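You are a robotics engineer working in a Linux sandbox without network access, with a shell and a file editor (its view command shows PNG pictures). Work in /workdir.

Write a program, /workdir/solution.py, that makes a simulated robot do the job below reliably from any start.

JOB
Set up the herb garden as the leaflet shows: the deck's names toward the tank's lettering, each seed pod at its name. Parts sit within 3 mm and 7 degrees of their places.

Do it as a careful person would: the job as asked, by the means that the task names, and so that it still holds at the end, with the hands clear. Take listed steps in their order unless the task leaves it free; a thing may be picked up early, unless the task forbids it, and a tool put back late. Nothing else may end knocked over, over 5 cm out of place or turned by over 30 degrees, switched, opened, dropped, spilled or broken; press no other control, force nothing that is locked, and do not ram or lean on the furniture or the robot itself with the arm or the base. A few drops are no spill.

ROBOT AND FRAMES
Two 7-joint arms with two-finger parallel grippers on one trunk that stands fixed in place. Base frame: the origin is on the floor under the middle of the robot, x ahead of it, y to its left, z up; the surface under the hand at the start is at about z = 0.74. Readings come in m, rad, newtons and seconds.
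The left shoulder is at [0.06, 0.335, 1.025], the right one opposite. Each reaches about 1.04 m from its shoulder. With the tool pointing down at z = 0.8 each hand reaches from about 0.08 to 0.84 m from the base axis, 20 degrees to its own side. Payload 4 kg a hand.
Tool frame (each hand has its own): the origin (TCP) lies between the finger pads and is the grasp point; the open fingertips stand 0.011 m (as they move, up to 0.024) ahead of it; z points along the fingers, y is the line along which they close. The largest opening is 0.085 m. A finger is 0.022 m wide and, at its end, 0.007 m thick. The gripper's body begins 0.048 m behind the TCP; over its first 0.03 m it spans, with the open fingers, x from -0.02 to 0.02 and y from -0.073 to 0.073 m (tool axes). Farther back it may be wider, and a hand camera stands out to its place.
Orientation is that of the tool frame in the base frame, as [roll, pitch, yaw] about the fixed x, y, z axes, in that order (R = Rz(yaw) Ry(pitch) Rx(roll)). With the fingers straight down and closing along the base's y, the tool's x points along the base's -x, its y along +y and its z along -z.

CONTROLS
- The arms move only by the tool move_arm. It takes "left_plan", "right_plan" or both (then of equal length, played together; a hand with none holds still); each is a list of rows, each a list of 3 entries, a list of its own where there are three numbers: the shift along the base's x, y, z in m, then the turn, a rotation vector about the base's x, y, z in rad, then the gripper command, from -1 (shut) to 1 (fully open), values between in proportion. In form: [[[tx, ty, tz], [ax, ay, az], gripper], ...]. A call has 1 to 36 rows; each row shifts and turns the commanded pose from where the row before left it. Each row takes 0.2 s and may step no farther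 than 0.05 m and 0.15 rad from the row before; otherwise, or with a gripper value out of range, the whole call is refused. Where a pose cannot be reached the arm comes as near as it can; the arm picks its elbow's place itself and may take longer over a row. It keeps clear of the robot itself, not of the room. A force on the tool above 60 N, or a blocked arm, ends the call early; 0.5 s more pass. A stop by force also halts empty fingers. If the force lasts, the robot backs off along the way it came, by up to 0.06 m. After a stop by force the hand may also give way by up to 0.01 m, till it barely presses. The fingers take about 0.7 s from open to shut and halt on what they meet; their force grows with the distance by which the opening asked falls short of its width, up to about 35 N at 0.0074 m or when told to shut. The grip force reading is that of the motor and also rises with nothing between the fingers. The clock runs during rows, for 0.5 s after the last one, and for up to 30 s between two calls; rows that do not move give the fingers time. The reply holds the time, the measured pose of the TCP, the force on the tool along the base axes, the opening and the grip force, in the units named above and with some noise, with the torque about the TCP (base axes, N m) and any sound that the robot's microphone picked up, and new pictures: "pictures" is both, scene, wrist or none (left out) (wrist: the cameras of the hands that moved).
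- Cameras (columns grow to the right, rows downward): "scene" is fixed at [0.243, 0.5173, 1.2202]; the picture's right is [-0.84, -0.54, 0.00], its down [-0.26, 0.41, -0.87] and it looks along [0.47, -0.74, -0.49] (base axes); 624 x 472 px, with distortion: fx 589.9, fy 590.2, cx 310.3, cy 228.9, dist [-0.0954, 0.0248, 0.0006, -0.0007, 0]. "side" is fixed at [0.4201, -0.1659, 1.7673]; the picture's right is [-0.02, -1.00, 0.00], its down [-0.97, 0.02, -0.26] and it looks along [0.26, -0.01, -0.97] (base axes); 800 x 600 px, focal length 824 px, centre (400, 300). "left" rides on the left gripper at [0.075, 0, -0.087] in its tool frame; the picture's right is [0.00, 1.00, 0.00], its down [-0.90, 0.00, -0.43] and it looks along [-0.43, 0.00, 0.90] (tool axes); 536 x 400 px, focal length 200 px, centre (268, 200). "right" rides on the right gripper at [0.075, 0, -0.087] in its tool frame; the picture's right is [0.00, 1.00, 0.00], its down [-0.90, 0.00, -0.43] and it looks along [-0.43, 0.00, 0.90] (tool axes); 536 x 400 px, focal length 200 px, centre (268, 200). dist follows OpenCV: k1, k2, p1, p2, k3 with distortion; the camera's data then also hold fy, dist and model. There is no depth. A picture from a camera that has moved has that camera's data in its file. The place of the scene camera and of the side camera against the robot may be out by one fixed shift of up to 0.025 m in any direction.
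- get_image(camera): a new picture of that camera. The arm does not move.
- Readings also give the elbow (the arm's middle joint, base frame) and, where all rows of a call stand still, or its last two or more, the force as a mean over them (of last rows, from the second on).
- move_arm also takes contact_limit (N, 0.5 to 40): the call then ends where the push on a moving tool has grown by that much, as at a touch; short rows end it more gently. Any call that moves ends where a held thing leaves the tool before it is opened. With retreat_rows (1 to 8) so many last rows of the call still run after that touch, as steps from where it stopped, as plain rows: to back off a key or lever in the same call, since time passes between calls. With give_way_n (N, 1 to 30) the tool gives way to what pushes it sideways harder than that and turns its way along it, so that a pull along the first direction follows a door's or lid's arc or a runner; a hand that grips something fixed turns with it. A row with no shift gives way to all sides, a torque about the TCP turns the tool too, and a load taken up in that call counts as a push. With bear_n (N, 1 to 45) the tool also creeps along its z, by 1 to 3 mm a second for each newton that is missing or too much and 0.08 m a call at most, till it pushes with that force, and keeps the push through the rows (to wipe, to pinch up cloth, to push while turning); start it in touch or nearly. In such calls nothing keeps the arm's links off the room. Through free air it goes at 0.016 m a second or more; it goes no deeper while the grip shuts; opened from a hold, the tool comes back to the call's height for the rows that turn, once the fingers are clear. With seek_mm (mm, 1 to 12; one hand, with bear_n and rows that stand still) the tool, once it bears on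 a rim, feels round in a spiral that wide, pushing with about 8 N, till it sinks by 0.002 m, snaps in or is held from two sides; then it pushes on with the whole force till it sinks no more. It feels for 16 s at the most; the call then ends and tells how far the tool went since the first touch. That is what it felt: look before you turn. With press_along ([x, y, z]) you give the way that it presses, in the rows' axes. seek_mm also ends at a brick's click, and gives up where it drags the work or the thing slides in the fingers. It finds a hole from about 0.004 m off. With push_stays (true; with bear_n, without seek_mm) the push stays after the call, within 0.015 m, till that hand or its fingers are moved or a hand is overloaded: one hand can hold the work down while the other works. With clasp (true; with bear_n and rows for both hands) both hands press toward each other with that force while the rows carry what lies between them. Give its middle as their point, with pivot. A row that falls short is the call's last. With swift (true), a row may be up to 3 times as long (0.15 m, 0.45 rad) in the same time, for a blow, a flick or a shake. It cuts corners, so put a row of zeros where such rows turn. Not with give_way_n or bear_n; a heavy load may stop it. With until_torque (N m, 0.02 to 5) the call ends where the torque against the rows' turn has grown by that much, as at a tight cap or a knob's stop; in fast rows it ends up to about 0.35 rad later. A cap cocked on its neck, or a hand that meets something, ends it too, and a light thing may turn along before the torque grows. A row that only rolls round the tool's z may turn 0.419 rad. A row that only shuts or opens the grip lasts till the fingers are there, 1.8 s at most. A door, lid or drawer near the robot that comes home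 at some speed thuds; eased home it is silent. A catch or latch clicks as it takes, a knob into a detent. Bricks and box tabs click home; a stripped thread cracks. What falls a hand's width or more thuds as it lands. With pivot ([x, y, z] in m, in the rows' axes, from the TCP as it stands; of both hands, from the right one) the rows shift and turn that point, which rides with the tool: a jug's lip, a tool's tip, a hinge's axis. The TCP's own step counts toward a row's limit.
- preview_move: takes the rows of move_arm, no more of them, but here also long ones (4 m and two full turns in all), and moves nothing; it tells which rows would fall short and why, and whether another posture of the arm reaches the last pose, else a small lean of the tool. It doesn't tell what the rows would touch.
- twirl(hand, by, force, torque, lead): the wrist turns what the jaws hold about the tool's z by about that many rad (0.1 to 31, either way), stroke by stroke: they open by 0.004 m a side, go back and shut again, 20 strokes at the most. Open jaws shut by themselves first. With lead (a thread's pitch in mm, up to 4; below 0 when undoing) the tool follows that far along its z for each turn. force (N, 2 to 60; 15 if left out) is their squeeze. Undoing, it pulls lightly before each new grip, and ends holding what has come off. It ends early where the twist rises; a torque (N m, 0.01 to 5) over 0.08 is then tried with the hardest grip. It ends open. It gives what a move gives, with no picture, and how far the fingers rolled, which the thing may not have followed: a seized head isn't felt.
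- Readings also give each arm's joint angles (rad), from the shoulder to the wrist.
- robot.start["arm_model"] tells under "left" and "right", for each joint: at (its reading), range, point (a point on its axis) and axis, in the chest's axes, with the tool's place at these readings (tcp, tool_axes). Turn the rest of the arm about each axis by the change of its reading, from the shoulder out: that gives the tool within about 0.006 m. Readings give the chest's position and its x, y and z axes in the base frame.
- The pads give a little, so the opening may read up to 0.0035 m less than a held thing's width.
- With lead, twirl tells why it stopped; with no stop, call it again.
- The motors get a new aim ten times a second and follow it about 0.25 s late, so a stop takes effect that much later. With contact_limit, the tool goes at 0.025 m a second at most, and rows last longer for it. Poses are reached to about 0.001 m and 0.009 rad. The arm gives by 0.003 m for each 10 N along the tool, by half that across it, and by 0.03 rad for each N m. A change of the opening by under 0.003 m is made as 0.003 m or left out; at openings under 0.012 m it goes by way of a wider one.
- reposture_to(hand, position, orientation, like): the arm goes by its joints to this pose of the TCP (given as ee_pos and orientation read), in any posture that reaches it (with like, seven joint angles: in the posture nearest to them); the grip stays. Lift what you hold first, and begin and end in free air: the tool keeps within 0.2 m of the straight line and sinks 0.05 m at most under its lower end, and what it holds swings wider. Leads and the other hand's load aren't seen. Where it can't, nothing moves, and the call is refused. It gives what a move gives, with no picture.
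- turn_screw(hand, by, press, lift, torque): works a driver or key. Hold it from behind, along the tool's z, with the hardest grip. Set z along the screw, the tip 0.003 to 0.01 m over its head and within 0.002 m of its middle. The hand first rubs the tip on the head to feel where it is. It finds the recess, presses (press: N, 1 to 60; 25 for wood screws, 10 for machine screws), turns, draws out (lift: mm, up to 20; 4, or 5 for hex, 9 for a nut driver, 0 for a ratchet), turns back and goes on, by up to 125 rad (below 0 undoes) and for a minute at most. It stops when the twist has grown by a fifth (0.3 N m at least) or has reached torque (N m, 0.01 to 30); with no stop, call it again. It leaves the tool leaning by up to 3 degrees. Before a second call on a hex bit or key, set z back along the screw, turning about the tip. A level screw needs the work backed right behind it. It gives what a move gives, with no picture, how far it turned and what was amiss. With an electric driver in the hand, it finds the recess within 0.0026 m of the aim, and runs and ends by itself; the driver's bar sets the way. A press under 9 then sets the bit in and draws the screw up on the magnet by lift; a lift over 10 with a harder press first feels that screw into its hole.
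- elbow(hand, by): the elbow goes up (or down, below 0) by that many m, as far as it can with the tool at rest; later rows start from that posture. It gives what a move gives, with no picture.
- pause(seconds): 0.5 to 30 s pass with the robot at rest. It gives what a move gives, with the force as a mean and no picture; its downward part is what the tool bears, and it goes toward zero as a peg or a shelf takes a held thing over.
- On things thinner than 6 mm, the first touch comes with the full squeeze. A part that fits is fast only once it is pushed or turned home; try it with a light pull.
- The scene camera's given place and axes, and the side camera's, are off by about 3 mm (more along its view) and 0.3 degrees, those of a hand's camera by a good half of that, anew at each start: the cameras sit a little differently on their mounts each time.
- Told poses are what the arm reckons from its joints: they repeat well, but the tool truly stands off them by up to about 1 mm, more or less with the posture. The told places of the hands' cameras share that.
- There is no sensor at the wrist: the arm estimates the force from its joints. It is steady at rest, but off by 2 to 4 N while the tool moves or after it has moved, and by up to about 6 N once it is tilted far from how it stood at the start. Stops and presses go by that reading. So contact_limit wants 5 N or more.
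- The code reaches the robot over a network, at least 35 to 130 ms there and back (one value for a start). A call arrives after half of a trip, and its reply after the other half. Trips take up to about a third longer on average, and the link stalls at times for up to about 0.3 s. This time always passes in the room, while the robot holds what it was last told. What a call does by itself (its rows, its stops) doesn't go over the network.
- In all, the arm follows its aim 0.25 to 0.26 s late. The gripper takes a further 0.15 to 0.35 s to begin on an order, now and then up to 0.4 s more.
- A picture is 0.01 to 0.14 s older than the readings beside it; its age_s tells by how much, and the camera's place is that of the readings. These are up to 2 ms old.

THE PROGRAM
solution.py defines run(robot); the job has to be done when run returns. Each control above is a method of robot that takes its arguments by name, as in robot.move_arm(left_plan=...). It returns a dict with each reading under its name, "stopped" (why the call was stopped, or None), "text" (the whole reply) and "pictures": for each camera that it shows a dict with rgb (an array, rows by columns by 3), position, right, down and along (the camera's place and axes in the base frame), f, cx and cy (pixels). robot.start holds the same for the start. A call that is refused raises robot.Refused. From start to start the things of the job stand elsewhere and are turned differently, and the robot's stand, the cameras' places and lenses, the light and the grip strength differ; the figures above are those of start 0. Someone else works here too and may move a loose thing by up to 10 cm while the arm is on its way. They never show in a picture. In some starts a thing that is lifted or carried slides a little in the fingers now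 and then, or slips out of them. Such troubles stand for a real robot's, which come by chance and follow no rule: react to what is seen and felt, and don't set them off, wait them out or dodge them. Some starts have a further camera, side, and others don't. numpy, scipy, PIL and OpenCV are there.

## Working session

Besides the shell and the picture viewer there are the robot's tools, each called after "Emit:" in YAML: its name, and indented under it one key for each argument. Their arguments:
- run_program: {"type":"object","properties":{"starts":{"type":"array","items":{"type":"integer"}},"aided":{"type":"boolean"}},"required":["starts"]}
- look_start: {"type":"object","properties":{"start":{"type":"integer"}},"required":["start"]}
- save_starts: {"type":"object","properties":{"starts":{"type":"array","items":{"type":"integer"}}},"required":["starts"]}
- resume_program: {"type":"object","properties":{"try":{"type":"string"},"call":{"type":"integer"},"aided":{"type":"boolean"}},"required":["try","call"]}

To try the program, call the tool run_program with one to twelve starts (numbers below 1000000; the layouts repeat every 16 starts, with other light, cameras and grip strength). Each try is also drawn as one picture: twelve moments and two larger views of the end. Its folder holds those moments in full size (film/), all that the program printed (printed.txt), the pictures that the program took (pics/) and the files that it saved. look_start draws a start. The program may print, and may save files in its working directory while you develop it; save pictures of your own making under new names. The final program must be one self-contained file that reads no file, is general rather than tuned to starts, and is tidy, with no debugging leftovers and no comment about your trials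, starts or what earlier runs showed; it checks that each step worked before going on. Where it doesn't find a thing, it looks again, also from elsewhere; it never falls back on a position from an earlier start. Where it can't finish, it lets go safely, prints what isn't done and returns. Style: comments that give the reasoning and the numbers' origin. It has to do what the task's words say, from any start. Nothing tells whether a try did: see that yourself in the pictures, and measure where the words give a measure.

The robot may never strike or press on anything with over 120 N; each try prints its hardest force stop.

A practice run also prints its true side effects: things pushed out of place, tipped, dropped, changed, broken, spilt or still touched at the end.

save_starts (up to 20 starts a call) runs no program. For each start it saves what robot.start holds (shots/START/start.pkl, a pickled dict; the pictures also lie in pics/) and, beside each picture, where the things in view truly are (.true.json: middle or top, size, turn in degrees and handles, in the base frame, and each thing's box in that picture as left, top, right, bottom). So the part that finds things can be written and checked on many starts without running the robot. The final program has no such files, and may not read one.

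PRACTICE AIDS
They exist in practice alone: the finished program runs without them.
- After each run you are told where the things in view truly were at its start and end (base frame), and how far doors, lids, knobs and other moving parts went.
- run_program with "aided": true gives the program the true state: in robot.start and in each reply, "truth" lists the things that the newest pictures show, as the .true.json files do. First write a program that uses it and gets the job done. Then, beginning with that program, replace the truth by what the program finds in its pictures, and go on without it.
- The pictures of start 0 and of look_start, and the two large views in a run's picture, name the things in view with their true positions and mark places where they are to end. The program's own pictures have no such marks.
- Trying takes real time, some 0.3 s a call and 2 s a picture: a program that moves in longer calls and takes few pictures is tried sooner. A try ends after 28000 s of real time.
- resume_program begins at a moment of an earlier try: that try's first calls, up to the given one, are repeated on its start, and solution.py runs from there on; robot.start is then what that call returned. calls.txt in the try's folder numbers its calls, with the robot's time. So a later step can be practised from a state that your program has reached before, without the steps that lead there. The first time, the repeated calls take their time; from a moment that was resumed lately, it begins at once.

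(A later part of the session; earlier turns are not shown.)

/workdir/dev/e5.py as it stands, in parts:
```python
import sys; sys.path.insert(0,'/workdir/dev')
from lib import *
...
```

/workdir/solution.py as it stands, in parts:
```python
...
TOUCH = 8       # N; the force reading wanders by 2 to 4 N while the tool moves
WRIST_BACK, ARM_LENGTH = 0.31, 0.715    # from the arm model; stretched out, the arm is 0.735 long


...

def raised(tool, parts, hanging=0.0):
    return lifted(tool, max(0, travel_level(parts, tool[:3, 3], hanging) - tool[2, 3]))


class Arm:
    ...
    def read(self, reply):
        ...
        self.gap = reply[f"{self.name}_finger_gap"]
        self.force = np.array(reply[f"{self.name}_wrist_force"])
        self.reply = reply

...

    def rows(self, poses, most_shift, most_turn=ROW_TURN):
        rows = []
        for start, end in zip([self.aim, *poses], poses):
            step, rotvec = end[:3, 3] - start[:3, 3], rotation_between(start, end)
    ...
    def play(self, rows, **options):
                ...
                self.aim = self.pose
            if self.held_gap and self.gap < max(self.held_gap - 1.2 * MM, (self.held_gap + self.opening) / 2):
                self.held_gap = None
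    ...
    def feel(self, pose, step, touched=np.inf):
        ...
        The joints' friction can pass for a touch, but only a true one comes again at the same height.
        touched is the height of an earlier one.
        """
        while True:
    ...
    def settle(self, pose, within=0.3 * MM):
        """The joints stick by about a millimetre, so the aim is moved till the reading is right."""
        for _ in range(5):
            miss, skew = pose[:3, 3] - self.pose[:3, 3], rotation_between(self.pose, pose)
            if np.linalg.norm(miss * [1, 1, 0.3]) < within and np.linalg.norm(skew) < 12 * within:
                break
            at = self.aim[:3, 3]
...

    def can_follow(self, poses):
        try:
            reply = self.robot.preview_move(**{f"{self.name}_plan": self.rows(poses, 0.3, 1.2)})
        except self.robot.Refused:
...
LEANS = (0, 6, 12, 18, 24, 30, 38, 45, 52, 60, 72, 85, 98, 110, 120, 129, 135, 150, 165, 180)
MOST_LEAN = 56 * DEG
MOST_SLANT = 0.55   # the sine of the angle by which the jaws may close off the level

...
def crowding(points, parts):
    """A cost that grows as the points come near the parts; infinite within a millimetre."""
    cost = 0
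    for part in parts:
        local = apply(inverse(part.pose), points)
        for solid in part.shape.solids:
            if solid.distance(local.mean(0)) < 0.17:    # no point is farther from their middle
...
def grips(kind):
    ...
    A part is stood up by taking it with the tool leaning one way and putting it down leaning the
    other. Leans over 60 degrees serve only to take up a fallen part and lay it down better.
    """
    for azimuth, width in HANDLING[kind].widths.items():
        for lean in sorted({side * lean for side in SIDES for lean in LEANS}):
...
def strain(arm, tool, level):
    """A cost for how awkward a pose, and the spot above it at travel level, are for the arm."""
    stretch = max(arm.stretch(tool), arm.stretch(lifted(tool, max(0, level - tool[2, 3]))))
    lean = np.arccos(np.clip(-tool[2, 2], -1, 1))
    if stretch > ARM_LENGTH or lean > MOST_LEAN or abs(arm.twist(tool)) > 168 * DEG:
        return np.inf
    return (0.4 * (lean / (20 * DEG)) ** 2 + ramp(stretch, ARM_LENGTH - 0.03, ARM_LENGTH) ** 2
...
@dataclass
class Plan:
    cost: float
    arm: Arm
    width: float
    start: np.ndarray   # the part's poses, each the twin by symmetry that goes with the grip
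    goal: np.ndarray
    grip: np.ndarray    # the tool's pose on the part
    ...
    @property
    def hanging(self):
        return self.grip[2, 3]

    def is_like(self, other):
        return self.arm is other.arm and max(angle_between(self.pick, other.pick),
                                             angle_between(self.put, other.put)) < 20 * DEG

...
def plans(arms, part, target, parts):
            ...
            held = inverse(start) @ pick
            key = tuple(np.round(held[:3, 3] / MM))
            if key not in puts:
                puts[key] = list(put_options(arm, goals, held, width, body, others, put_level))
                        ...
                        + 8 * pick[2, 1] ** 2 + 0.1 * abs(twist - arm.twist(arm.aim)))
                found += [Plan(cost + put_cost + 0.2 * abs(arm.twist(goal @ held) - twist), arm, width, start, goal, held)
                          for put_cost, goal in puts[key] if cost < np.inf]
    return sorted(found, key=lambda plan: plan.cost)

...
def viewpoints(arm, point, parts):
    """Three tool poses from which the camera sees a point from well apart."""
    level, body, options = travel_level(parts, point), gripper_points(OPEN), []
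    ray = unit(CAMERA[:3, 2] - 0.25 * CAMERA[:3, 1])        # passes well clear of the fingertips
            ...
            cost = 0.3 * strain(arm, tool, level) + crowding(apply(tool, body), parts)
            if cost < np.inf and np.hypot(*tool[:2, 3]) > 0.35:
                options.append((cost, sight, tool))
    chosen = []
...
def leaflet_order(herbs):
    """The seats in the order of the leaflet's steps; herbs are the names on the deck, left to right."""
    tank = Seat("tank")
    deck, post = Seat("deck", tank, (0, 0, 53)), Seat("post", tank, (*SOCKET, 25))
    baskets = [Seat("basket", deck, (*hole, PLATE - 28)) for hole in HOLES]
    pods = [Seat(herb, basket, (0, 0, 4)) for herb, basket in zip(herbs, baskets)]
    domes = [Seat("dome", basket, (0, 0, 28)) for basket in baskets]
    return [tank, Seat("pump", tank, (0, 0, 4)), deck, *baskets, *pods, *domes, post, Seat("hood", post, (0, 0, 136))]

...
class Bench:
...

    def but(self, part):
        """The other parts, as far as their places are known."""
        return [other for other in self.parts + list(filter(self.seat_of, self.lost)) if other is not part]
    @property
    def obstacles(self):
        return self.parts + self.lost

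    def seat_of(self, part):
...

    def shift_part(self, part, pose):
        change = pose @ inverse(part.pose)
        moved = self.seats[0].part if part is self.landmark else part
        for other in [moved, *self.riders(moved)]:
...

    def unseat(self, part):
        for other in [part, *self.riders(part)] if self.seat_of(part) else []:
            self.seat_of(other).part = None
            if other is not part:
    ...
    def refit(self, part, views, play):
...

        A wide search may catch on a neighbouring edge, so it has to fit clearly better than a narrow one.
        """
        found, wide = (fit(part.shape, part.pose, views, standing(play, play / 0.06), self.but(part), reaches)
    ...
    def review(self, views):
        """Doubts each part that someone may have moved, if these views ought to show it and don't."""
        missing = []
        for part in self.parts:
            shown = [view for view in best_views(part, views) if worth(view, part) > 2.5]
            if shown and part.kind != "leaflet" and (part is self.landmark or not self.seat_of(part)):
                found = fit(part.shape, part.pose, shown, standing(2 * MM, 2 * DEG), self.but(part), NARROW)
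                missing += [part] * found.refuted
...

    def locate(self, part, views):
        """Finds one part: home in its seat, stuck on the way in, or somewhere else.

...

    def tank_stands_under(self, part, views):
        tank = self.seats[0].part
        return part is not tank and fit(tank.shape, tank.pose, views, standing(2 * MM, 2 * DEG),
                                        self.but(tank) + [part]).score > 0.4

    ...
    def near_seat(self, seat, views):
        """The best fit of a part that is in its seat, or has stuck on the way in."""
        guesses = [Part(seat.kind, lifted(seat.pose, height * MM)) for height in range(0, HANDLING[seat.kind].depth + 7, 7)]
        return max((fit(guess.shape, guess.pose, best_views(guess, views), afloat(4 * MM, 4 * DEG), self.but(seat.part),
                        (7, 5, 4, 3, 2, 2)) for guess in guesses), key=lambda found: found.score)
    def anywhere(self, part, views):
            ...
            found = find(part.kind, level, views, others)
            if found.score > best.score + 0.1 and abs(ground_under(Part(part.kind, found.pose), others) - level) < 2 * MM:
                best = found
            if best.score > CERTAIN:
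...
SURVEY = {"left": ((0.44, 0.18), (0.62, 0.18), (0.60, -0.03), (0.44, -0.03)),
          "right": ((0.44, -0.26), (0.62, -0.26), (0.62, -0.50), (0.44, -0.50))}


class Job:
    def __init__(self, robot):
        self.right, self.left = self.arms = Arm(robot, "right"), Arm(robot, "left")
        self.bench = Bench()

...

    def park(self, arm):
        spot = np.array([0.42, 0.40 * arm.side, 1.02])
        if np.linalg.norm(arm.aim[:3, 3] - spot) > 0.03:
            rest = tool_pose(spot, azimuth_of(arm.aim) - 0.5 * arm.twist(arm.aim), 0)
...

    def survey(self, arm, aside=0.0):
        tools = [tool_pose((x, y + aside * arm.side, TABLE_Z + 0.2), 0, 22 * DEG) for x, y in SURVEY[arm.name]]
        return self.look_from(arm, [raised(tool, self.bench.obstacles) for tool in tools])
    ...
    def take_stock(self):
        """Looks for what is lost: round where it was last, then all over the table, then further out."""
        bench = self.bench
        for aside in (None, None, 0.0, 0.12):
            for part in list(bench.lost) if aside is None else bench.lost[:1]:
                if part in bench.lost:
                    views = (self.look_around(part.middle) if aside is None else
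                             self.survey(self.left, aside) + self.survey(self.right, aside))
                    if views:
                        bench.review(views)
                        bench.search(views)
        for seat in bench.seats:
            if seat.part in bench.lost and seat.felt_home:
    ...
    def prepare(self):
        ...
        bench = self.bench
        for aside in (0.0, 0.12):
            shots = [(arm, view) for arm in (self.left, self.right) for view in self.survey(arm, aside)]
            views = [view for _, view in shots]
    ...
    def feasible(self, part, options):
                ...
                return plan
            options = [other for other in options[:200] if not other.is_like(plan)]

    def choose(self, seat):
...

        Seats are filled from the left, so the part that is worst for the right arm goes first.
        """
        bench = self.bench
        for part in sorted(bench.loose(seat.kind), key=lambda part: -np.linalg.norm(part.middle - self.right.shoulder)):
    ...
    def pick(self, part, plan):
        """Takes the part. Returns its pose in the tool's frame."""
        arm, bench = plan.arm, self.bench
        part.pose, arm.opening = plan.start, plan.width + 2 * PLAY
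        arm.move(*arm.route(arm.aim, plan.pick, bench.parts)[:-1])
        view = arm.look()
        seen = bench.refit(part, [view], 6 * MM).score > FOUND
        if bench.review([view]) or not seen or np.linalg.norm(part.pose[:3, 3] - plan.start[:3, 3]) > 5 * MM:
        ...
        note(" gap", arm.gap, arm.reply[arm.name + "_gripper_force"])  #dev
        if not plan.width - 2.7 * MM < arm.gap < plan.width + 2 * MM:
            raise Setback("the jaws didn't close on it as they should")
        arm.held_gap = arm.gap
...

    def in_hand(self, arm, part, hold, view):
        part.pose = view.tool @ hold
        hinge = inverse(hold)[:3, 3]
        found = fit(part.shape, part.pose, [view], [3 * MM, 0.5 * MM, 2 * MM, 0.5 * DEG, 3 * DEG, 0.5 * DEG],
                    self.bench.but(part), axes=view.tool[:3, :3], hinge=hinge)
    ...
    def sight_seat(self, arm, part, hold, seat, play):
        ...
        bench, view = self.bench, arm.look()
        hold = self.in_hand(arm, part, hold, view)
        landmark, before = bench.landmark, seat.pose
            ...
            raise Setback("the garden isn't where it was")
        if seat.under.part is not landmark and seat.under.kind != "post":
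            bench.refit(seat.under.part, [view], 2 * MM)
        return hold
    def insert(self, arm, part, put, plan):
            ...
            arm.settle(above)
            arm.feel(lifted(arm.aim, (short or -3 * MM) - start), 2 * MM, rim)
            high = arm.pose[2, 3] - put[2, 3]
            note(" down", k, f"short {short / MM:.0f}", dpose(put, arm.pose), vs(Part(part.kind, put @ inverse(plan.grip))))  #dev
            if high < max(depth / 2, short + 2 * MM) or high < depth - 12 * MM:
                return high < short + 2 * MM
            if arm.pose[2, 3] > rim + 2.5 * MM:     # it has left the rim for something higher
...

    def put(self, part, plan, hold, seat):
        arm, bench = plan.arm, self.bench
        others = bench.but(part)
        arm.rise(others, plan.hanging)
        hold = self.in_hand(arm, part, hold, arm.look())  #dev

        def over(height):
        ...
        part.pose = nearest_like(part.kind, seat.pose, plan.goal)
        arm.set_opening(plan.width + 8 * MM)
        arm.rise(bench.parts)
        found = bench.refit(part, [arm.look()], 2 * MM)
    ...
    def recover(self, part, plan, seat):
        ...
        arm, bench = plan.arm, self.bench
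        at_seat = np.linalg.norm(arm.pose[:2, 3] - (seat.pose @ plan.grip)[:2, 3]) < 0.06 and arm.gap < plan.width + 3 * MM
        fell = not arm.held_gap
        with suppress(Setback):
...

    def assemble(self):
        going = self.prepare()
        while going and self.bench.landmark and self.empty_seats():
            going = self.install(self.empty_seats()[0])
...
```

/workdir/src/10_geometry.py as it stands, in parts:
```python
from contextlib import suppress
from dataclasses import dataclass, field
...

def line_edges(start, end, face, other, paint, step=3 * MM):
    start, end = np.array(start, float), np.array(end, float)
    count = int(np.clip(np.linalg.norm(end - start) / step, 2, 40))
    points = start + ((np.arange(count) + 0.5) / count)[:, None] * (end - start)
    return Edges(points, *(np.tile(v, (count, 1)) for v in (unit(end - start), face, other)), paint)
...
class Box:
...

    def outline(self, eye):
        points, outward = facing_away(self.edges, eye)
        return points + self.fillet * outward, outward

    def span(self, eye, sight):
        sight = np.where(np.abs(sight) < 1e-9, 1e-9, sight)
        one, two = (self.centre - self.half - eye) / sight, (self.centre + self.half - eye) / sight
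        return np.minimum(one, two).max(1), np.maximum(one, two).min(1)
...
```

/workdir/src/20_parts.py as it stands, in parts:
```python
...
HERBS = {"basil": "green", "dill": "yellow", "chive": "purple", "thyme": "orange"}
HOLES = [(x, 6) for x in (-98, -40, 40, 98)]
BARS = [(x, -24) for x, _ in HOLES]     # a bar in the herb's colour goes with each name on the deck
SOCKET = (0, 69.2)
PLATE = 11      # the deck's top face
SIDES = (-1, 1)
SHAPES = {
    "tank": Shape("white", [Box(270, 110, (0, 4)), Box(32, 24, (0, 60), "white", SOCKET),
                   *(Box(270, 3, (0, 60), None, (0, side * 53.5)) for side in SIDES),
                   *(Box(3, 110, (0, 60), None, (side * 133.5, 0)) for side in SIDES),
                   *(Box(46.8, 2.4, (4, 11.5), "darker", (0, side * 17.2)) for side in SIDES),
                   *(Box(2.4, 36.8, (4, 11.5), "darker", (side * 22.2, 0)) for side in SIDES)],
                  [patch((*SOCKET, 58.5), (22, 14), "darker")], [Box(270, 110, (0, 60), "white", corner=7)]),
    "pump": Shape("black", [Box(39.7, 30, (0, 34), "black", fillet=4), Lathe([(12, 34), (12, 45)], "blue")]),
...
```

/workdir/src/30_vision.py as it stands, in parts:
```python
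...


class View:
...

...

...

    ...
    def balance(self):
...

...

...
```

```bash
cd /workdir && cp -r src src_before_tidy && cat > /tmp/tidy1.py <<'EOF'
import sys; sys.path.insert(0,'/workdir/dev')
from ed import *

# ---- geometry
sub(G,'from contextlib import suppress','''"""Sets up the herb garden in the leaflet's order: pump, deck, baskets, pods, domes, post, hood.

The parts are found by fitting their shapes to the edges in the hand cameras' pictures. The fixed
cameras aren't used: they may be 25 mm out of place, and the seats leave only about 1.5 mm of play.

Each part goes the same way: look, grip, look at the seat, lower by feel, let go, look again.
Whatever goes otherwise (a part was moved, slipped or won't go in) is a Setback: what is still held
is put back, what is in doubt is looked for, and the step begins anew.
"""

from contextlib import suppress''')
sub(G,'''def line_edges(start, end, face, other, paint, step=3 * MM):
    start, end = np.array(start, float), np.array(end, float)
    count = int(np.clip(np.linalg.norm(end - start) / step, 2, 40))
''','''def line_edges(start, end, face, other, paint):
    """A point each 3 mm, which is three pixels from the usual 0.2 m; long edges need no more than 40."""
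    start, end = np.array(start, float), np.array(end, float)
    count = int(np.clip(np.linalg.norm(end - start) / (3 * MM), 2, 40))
''')
sub(G,'''    def span(self, eye, sight):
        sight = np.where''','''    def span(self, eye, sight):
        """For rays eye + t * sight: the t at which each enters and leaves; it misses if they are reversed."""
        sight = np.where''')
sub(G,'''    def outline(self, eye):
        points, outward = facing_away(self.edges, eye)
        for low''','''    def outline(self, eye):
        """The rims that face away, and the two lines on each cone along which the sight grazes it."""
        points, outward = facing_away(self.edges, eye)
        for low''')

# ---- parts
sub(K,'''    "tank": Shape("white", [Box(270, 110, (0, 4)), Box(32, 24, (0, 60), "white", SOCKET),
                   *(Box(270, 3, (0, 60), None, (0, side * 53.5)) for side in SIDES),
                   *(Box(3, 110, (0, 60), None, (side * 133.5, 0)) for side in SIDES),
                   *(Box(46.8, 2.4, (4, 11.5), "darker", (0, side * 17.2)) for side in SIDES),
                   *(Box(2.4, 36.8, (4, 11.5), "darker", (side * 22.2, 0)) for side in SIDES)],
''','''    "tank": Shape("white",      # floor, socket, walls, and the low frame that takes the pump
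                  [Box(270, 110, (0, 4)), Box(32, 24, (0, 60), "white", SOCKET),
                   *(Box(270, 3, (0, 60), None, (0, side * 53.5)) for side in SIDES),
                   *(Box(3, 110, (0, 60), None, (side * 133.5, 0)) for side in SIDES),
                   *(Box(46.8, 2.4, (4, 11.5), "darker", (0, side * 17.2)) for side in SIDES),
                   *(Box(2.4, 36.8, (4, 11.5), "darker", (side * 22.2, 0)) for side in SIDES)],
''')
sub(K,'''    "deck": Shape("slate", [Box(270, 110, (7, PLATE), "slate"), Box(262, 102, (0, 7)), Box(12, 40, (PLATE, 29))],
''','''    "deck": Shape("slate",      # plate, the lip that goes into the tank, handle
                  [Box(270, 110, (7, PLATE), "slate"), Box(262, 102, (0, 7)), Box(12, 40, (PLATE, 29))],
''')
sub(K,'''    **{herb: Shape(colour, [Lathe([(23, 29.7), (23, 47.8)], colour), Lathe([(18.3, 0), (20.8, 3), (20.8, 29.7)], "darker")])
       for herb, colour in HERBS.items()},
''','''    **{herb: Shape(colour, [Lathe([(23, 29.7), (23, 47.8)], colour),
                            Lathe([(18.3, 0), (20.8, 3), (20.8, 29.7)], "darker")]) for herb, colour in HERBS.items()},
''')
sub(K,'''    "hood": Shape("white", [Box(200.7, 54.3, (0, 16), "white", (0, -63), fillet=5), Box(24, 26, (0, 15), "white", (0, -24)),
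                   Box(32, 23.7, (0, 27.5), "white")],
''','''    "hood": Shape("white",      # the lamp with its 15 vents, its neck, and the sleeve that goes over the post
                  [Box(200.7, 54.3, (0, 16), "white", (0, -63), fillet=5),
                   Box(24, 26, (0, 15), "white", (0, -24)), Box(32, 23.7, (0, 27.5), "white")],
''')
sub(K,'''HOLES = [(x, 6) for x in (-98, -40, 40, 98)]
''','''HOLES = [(x, 6) for x in (-98, -40, 40, 98)]    # in the deck, for the baskets
''')
sub(K,'''SOCKET = (0, 69.2)
''','''SOCKET = (0, 69.2)      # for the post, behind the tank
''')

# ---- vision
sub(V,'''CELL = 3 * MM           # the part of the table that is searched, as a grid
FIELD = np.stack(np.meshgrid(np.arange(0.38, 1.0, CELL), np.arange(-0.82, 0.46, CELL), 0, indexing="ij"), -1)[:, :, 0]
''','''# The table top as a grid; a cell is about an eighth of the narrowest part.
CELL = 3 * MM
FIELD = np.stack(np.meshgrid(np.arange(0.38, 1.0, CELL), np.arange(-0.82, 0.46, CELL), 0, indexing="ij"), -1)[:, :, 0]
''')
sub(V,'''    def sight(self, pixels):
        flat = (np.asarray(pixels, float) - self.centre) / self.focal
        return flat @ self.axes[:2] + self.axes[2]

    def on_level(self, pixels, height):
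        sight = self.sight(pixels)
        return self.eye + sight * (height - self.eye[2]) / np.minimum(sight[..., 2:], -1e-3)

    def past_gripper(self):
''','''    def past_gripper(self):
        """1 where a pixel shows the room, 0 where it shows the hand."""
''')
sub(V,'''        """From a view of the whole table: the gains that make white neutral and the table TABLE_LIGHT."""
''','''        """From a view of the whole table: the gains that make white neutral and the table TABLE_LIGHT.

        Most of the view is wood, and its brightest few percent that aren't overexposed are white things.
        """
''')
sub(V,'''def band(value, a, b, c, d):
''','''def band(value, a, b, c, d):
    """1 from b to c, falling to 0 at a and d."""
''')
sub(V,'''CHANCE, FOUND, CERTAIN = 0.35, 0.5, 0.8     # shares of a part's edges that are in place
''','''# Shares of a part's edges that are in place. Grain, shadows and other things supply up to a third of
# them by chance; a part that is there loses up to half where it lies before something of its own colour.
CHANCE, FOUND, CERTAIN = 0.35, 0.5, 0.8
''')
sub(V,'''        if toward @ toward - (rays @ toward).max() ** 2 > part.shape.radius ** 2:
''','''        if toward @ toward - (rays @ toward).max() ** 2 > part.shape.radius ** 2:      # no ray comes near it
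''')
sub(V,'''    marks = [mark for mark in shape.marks if mark.face[0] @ pose[2, :3] > 0.75]
''','''    marks = [mark for mark in shape.marks if mark.face[0] @ pose[2, :3] > 0.75]     # within 40 degrees of up
''')
sub(V,'''        keep = dot(mark.face, unit(sight)) < -0.2
''','''        keep = dot(mark.face, unit(sight)) < -0.2       # not seen at a graze
''')
sub(V,'''            keep &= first_hit(others, view.eye, points + 0.7 * MM * outward - view.eye) > 0.985
''','''            # What a part rests on or in lies up to 3 mm before its edges (1.5 % of the way) and hides nothing.
            keep &= first_hit(others, view.eye, points + 0.7 * MM * outward - view.eye) > 0.985
''')
sub(V,'''    strength = ramp(drop, 0.05, 0.45) * ramp(here, 4, 20) * ((here >= before) & (here > after))
''','''    # The cameras' grain makes slopes of up to about 4 grey values a pixel.
    strength = ramp(drop, 0.05, 0.45) * ramp(here, 4, 20) * ((here >= before) & (here > after))
''')
sub(V,'''    a, b, c = before[rows, best], here[rows, best], after[rows, best]
''','''    a, b, c = before[rows, best], here[rows, best], after[rows, best]       # a parabola through these peaks at the edge
''')
sub(V,'''    """Least squares that lets go of stray edges. Returns the step and the share of edges that agree."""
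''','''    """Least squares that lets go of stray edges. Returns the step and the share of edges within about a pixel."""
''')
sub(V,'''def nudged(pose, step, pivot):
''','''def nudged(pose, step, pivot):
    """The pose after a shift and a turn about the pivot (six numbers)."""
''')
sub(V,'''        """The match, but a few points prove nothing."""
''','''        """The match, but a few points prove nothing; the smallest mark has 36."""
''')
sub(V,'''def afloat(distance, angle):
''','''def afloat(distance, angle):
    """The slack of a thing that may be off in every way."""
''')
sub(V,'''    """Finds how a hand camera truly sits, from pictures of one standing part from several sides."""
''','''    """Finds how a hand camera truly sits, from pictures of one standing part from several sides.

    By the job's figures it is off by some 2 mm and 0.2 degrees, which alone is more than the seats' play.
    """
''')

# ---- search
sub(S,'''    """A filter that answers 1 where the part's footprint is full of paint and its surroundings bare."""
''','''    """A filter that answers 1 where the part's footprint is full of paint and a band of three cells round it bare."""
''')
sub(S,'''    paint = plan_view(views, shape.paint, 0.7 * top + 0.3 * apply(rest, body.centre)[2])
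''','''    # Seen from above, a body shows mostly its top.
    paint = plan_view(views, shape.paint, 0.7 * top + 0.3 * apply(rest, body.centre)[2])
''')
sub(S,'''        cells = np.argwhere((score > 0.15) & (score >= cv2.dilate(score, np.ones((7, 7), np.uint8))))
''','''        # The bar is low, since the fit to the edges decides.
        cells = np.argwhere((score > 0.15) & (score >= cv2.dilate(score, np.ones((7, 7), np.uint8))))
''')
sub(S,'''        near = [turns for centre, turns in places if np.linalg.norm(centre - spot) < 0.02]
''','''        near = [turns for centre, turns in places if np.linalg.norm(centre - spot) < 0.02]      # under a part's width
''')
sub(S,'''def overlap(part, other):
''','''def overlap(part, other):
    """Whether a part can't be where it is, because the other one is there."""
''')
sub(S,'''def alike(part, other):
''','''def alike(part, other):
    """Whether the fits from two guesses would end at the same turn."""
''')
sub(S,'''    """A view is good if it shows all of the part, from near and from steeply above."""
''','''    """A view is good if it shows all of the part, from near and from steeply above: 5 at best from 0.2 m."""
''')
sub(S,'''                if -3 * MM < Part(kind, found.pose).bottom - TABLE_Z < 12 * MM:
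''','''                if -3 * MM < Part(kind, found.pose).bottom - TABLE_Z < 12 * MM:     # it neither sinks nor hovers
''')
EOF
python /tmp/tidy1.py; grep -n "\.sight(\|on_level" src/*.py
```

```text
(no output)
```

```bash
cd /workdir && cat > /tmp/tidy2.py <<'EOF'
import sys; sys.path.insert(0,'/workdir/dev')
from ed import *
sub(V,'# The table top as a grid; a cell is about an eighth of the narrowest part.\n',
      '# The part of the table that the hands can get at, as a grid; a pod is eight cells wide.\n')

# ---- arm
sub(A,'''WRIST_BACK, ARM_LENGTH = 0.31, 0.715    # from the arm model; stretched out, the arm is 0.735 long
''','''# From the arm model: the wrist lies 0.31 m behind the TCP, and 0.735 m from the shoulder when stretched out.
WRIST_BACK, ARM_LENGTH = 0.31, 0.715
''')
sub(A,'''def raised(tool, parts, hanging=0.0):
''','''def raised(tool, parts, hanging=0.0):
    """The tool's pose, lifted to travel level if it is below it."""
''')
sub(A,'''    def rows(self, poses, most_shift, most_turn=ROW_TURN):
''','''    def rows(self, poses, most_shift, most_turn=ROW_TURN):
        """Rows that lead straight from the aim through each of the poses."""
''')
sub(A,'''            if self.held_gap and self.gap < max(''','''            # Jaws that lose their part close on to the opening asked; the pads' give is about a millimetre.
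            if self.held_gap and self.gap < max(''')
sub(A,'''        touched is the height of an earlier one.
''','''        touched is the height of an earlier one. A touch in the last 4 mm is the one that was meant.
''')
sub(A,'''        """The joints stick by about a millimetre, so the aim is moved till the reading is right."""
''','''        """The joints stick by about a millimetre, so the aim is moved till the reading is right.

        Height matters less, since that is found by feel. Making up only 0.7 of the miss avoids overshoot.
        """
''')
sub(A,'''            if np.linalg.norm(miss * [1, 1, 0.3]) < within and np.linalg.norm(skew) < 12 * within:
''','''            # A turn is judged by what it does 80 mm out, at the end of the post.
            if np.linalg.norm(miss * [1, 1, 0.3]) < within and np.linalg.norm(skew) < 12 * within:
''')
sub(A,'''    def can_follow(self, poses):
''','''    def can_follow(self, poses):
        """Asks the robot's preview, which takes long rows."""
''')

# ---- plan
sub(P,'''MOST_LEAN = 56 * DEG
''','''MOST_LEAN = 56 * DEG        # from straight down; much beyond, the gripper's body comes down to the table
''')
sub(P,'''MOST_SLANT = 0.55   # the sine''','''MOST_SLANT = 0.55           # the sine''')
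sub(P,'''    """A cost that grows as the points come near the parts; infinite within a millimetre."""
''','''    """A cost that grows as the points come near the parts; infinite within a millimetre.

    All costs are on one scale, on which 1 is a mild drawback: here, 5 mm of clearance.
    """
''')
sub(P,'''    other. Leans over 60 degrees serve only to take up a fallen part and lay it down better.
''','''    other. Leans over 60 degrees serve only to take up a fallen part and lay it down better.
    The tool leans about a spot 10 mm up the pads, so that enough of them is always on the part.
''')
sub(P,'''    """A cost for how awkward a pose, and the spot above it at travel level, are for the arm."""
''','''    """A cost for how awkward a pose, and the spot above it at travel level, are for the arm.

    It grows with the tool's lean, over the last 30 mm of reach and as the wrist nears its stops.
    """
''')
sub(P,'''class Plan:
    cost: float
    arm: Arm
    width: float
''','''class Plan:
    """One way to take a part and set it down."""
    cost: float
    arm: Arm
    width: float        # between the pads
''')
sub(P,'''    def hanging(self):
''','''    def hanging(self):
        """How far the part's foot hangs below the TCP."""
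''')
sub(P,'''    def is_like(self, other):
''','''    def is_like(self, other):
        """Whether it is so near the other plan that it would fail in the same way."""
''')
sub(P,'''            key = tuple(np.round(held[:3, 3] / MM))
''','''            key = tuple(np.round(held[:3, 3] / MM))     # the same hold has the same ways to be put down
''')
sub(P,'''                found += [Plan(cost + put_cost + 0.2 * abs(arm.twist(goal @ held) - twist), arm, width, start, goal, held)
                          for put_cost, goal in puts[key] if cost < np.inf]
''','''                found += [Plan(cost + put_cost + 0.2 * abs(arm.twist(goal @ held) - twist),
                               arm, width, start, goal, held) for put_cost, goal in puts[key] if cost < np.inf]
''')
sub(P,'''    """Three tool poses from which the camera sees a point from well apart."""
''','''    """Three tool poses from which the camera sees a point from well apart, and from 0.2 m if there is room."""
''')
sub(P,'''            if cost < np.inf and np.hypot(*tool[:2, 3]) > 0.35:
''','''            if cost < np.inf and np.hypot(*tool[:2, 3]) > 0.35:     # off the robot's trunk
''')

# ---- bench
sub(B,'''    """The seats in the order of the leaflet's steps; herbs are the names on the deck, left to right."""
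''','''    """The seats in the order of the leaflet's steps; herbs are the names on the deck, left to right.

    The deck's seat isn't turned against the tank, which puts its names toward the tank's lettering.
    The heights follow from the shapes: the deck's lip sinks 7 mm into the 60 mm tank, a basket hangs
    by its flange, a dome goes over that down to the deck, the post sinks 35 mm and the hood 24 mm.
    """
''')
sub(B,'''    def but(self, part):
''','''    def but(self, part):
''')
sub(B,'''    def obstacles(self):
''','''    def obstacles(self):
        """What to keep clear of; a lost part may still be where it was."""
''')
sub(B,'''    def shift_part(self, part, pose):
''','''    def shift_part(self, part, pose):
        """Gives a part a new pose, and with it all that rides on it; the landmark takes the whole garden along."""
''')
sub(B,'''    def unseat(self, part):
''','''    def unseat(self, part):
        """Frees the part's seat; all that sat on it has to be looked for."""
''')
sub(B,'''        A wide search may catch on a neighbouring edge, so it has to fit clearly better than a narrow one.
''','''        It may also be turned by as much as that makes 60 mm out. A wide search may catch on a
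        neighbouring edge, so it has to fit clearly better than a narrow one.
''')
sub(B,'''        """Doubts each part that someone may have moved, if these views ought to show it and don't."""
''','''        """Doubts each part that these views ought to show and don't.

        Someone may have moved a loose part or the garden, and a falling part may have knocked off a dome.
        """
''')
sub(B,'''            shown = [view for view in best_views(part, views) if worth(view, part) > 2.5]
            if shown and part.kind != "leaflet" and (part is self.landmark or not self.seat_of(part)):
''','''            shown = [view for view in best_views(part, views) if worth(view, part) > 2.5]      # half as good as can be
            movable = part is self.landmark or part.kind == "dome" or not self.seat_of(part)
            if shown and movable and part.kind != "leaflet":
''')
sub(B,'''    def tank_stands_under(self, part, views):
        tank = self.seats[0].part
''','''    def tank_stands_under(self, part, views):
        """Whether the tank is still where it was, so that only the deck on it can have moved."""
        tank = self.seats[0].part
''')
sub(B,'''        guesses = [Part(seat.kind, lifted(seat.pose, height * MM)) for height in range(0, HANDLING[seat.kind].depth + 7, 7)]
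''','''        heights = range(0, HANDLING[seat.kind].depth + 7, 7)        # a fit reaches half of such a step
        guesses = [Part(seat.kind, lifted(seat.pose, height * MM)) for height in heights]
''')
sub(B,'''            if found.score > best.score + 0.1 and abs(ground_under(Part(part.kind, found.pose), others) - level) < 2 * MM:
''','''            borne = abs(ground_under(Part(part.kind, found.pose), others) - level) < 2 * MM
            if borne and found.score > best.score + 0.1:
''')

# ---- job
sub(J,'''class Job:
''','''class Job:
    """One arm works at a time, whichever has the easier way; the other waits aside."""

''')
sub(J,'''    def park(self, arm):
''','''    def park(self, arm):
        """Takes the hand high up before its own shoulder, clear of the work and of the other arm."""
''')
sub(J,'''    def survey(self, arm, aside=0.0):
''','''    def survey(self, arm, aside):
        """Pictures of the arm's half of the table. The tool's lean makes the camera look straight down."""
''')
sub(J,'''        """Looks for what is lost: round where it was last, then all over the table, then further out."""
        bench = self.bench
        for aside in (None, None, 0.0, 0.12):
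            for part in list(bench.lost) if aside is None else bench.lost[:1]:
                if part in bench.lost:
                    views = (self.look_around(part.middle) if aside is None else
                             self.survey(self.left, aside) + self.survey(self.right, aside))
                    if views:
                        bench.review(views)
                        bench.search(views)
''','''        """Looks for what is lost: twice round where it was last, then all over the table, then further out."""
        bench = self.bench
        for _ in range(2):
            for part in list(bench.lost):
                if part in bench.lost:      # the look for another part may have turned it up
                    bench.update(self.look_around(part.middle))
        for aside in SURVEY_SHIFTS:
            if bench.lost:
                bench.update(self.survey(self.left, aside) + self.survey(self.right, aside))
''')
sub(B,'''    def locate(self, part, views):
''','''    def update(self, views):
        if views:
            self.review(views)
            self.search(views)

    def locate(self, part, views):
''')
sub(J,'''        for aside in (0.0, 0.12):
            shots''','''        for aside in SURVEY_SHIFTS:
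            shots''')
sub(J,'''(0.62, -0.50), (0.44, -0.50))}
''','''(0.62, -0.50), (0.44, -0.50))}
SURVEY_SHIFTS = (0.0, 0.12)     # outward; the second is a little more than someone may move a thing
''')
sub(J,'''            options = [other for other in options[:200] if not other.is_like(plan)]
''','''            options = [other for other in options[:200] if not other.is_like(plan)]     # a preview takes time
''')
sub(J,'''        Seats are filled from the left, so the part that is worst for the right arm goes first.
''','''        Seats are filled from the left, so the part that is worst for the right arm goes first.
        A plan costs more for each time that its like has failed.
''')
sub(J,'''        """Takes the part. Returns its pose in the tool's frame."""
''','''        """Takes the part. Returns its pose in the tool's frame.

        It may have been moved while the arm was on its way, so it is looked at from above and
        again between the open fingers.
        """
''')
sub(J,'''        if not plan.width - 2.7 * MM < arm.gap < plan.width + 2 * MM:
''','''        # The pads give; but at 3 mm less, the jaws would have closed on nothing in place of a dome.
        if not plan.width - 2.7 * MM < arm.gap < plan.width + 2 * MM:
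''')
sub(J,'''    def in_hand(self, arm, part, hold, view):
        part.pose = view.tool @ hold
        hinge = inverse(hold)[:3, 3]
''','''    def in_hand(self, part, hold, view):
        """The hold as the picture shows it: a part can slide along the pads and turn between them.

        The fingers hide too much of a small or round part; its slide is left to the search by feel.
        """
        part.pose = view.tool @ hold
        hinge = inverse(hold)[:3, 3]
''')
sub(J,'self.in_hand(arm, part, hold, view)','self.in_hand(part, hold, view)')
sub(J,'''        hold = self.in_hand(arm, part, hold, arm.look())  #dev
''','')
sub(J,'''        if seat.under.part is not landmark and seat.under.kind != "post":
''','''        # A basket has play in the deck, so it is fitted by itself; the upright post shows too little for that.
        if seat.under.part is not landmark and seat.under.kind != "post":
''')
sub(J,'''            arm.feel(lifted(arm.aim, (short or -3 * MM) - start), 2 * MM, rim)
''','''            arm.feel(lifted(arm.aim, (short or -3 * MM) - start), 2 * MM, rim)      # 3 mm past home, to touch it
''')
sub(J,'''            if high < max(depth / 2, short + 2 * MM) or high < depth - 12 * MM:
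''','''            if high < max(depth / 2, short + 2 * MM) or high < depth - 12 * MM:     # well past the rim
''')
sub(J,'''    def put(self, part, plan, hold, seat):
''','''    def put(self, part, plan, hold, seat):
        """Carries the part to its seat, sights that from travel level and from 7 mm over the rim, and sets it in."""
''')
sub(J,'''        arm.set_opening(plan.width + 8 * MM)
''','''        arm.set_opening(plan.width + 8 * MM)        # no wider, to stay off its neighbours
''')
sub(J,'''        at_seat = np.linalg.norm(arm.pose[:2, 3] - (seat.pose @ plan.grip)[:2, 3]) < 0.06 and arm.gap < plan.width + 3 * MM
''','''        gripped = arm.gap < plan.width + 3 * MM
        at_seat = gripped and np.linalg.norm(arm.pose[:2, 3] - (seat.pose @ plan.grip)[:2, 3]) < 0.06
''')
sub(J,'''    def assemble(self):
''','''    def assemble(self):
        """Always fills the first empty seat, so a part that has come out again is put back before going on."""
''')
EOF
python /tmp/tidy2.py && ./build.sh final && awk 'length>120{print FILENAME": "FNR": "length}' solution.py; grep -n "note(\|#dev\|DEV\|truth" solution.py
cat > /tmp/unused.py <<'EOF'
import ast,collections
src=open('/workdir/solution.py').read(); t=ast.parse(src)
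loads=collections.Counter()
for n in ast.walk(t):
    if isinstance(n,ast.Name) and isinstance(n.ctx,ast.Load): loads[n.id]+=1
    if isinstance(n,ast.Attribute) and isinstance(n.ctx,ast.Load): loads[n.attr]+=1
for n in ast.walk(t):
    if isinstance(n,(ast.FunctionDef,ast.ClassDef)) and not loads[n.name] and not n.name.startswith('__'): print('unused def',n.name)
    if isinstance(n,ast.Attribute) and isinstance(n.ctx,ast.Store) and not loads[n.attr]: print('unused attr',n.attr)
    if isinstance(n,(ast.Import,ast.ImportFrom)):
        for a in n.names:
            if not loads[a.asname or a.name]: print('unused import',a.name)
for n in t.body:
    if isinstance(n,ast.Assign):
        for x in ast.walk(n.targets[0]):
            if isinstance(x,ast.Name) and not loads[x.id]: print('unused const',x.id)
for f in ast.walk(t):
    if isinstance(f,ast.FunctionDef):
        L={n.id for n in ast.walk(f) if isinstance(n,ast.Name) and isinstance(n.ctx,ast.Load)}
        St={n.id for n in ast.walk(f) if isinstance(n,ast.Name) and isinstance(n.ctx,ast.Store)}|{a.arg for a in f.args.args}
        u=St-L-{'_','self'}
        if u: print('unused local',f.name,u)
EOF
python /tmp/unused.py
```

```text
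1711 solution.py
unused def run
unused attr force
```

```bash
cd /workdir && python - <<'EOF'
import sys; sys.path.insert(0,'/workdir/dev')
from ed import *
sub(A,'''        self.force = np.array(reply[f"{self.name}_wrist_force"])
''','')
sub(J,"makes the camera look straight down","makes the camera look about straight down")
EOF
./build.sh final; python /tmp/unused.py; python -c "import solution"; grep -n -i "start\b\|trial\|earlier\|run " solution.py | grep "#\|\"\"\"" 
```

```text
1710 solution.py
unused def run
1033:    start: np.ndarray   # the part's poses, each the twin by symmetry that goes with the grip
1589:            arm.feel(lifted(arm.aim, (short or -3 * MM) - start), 2 * MM, rim)      # 3 mm past home, to touch it
```

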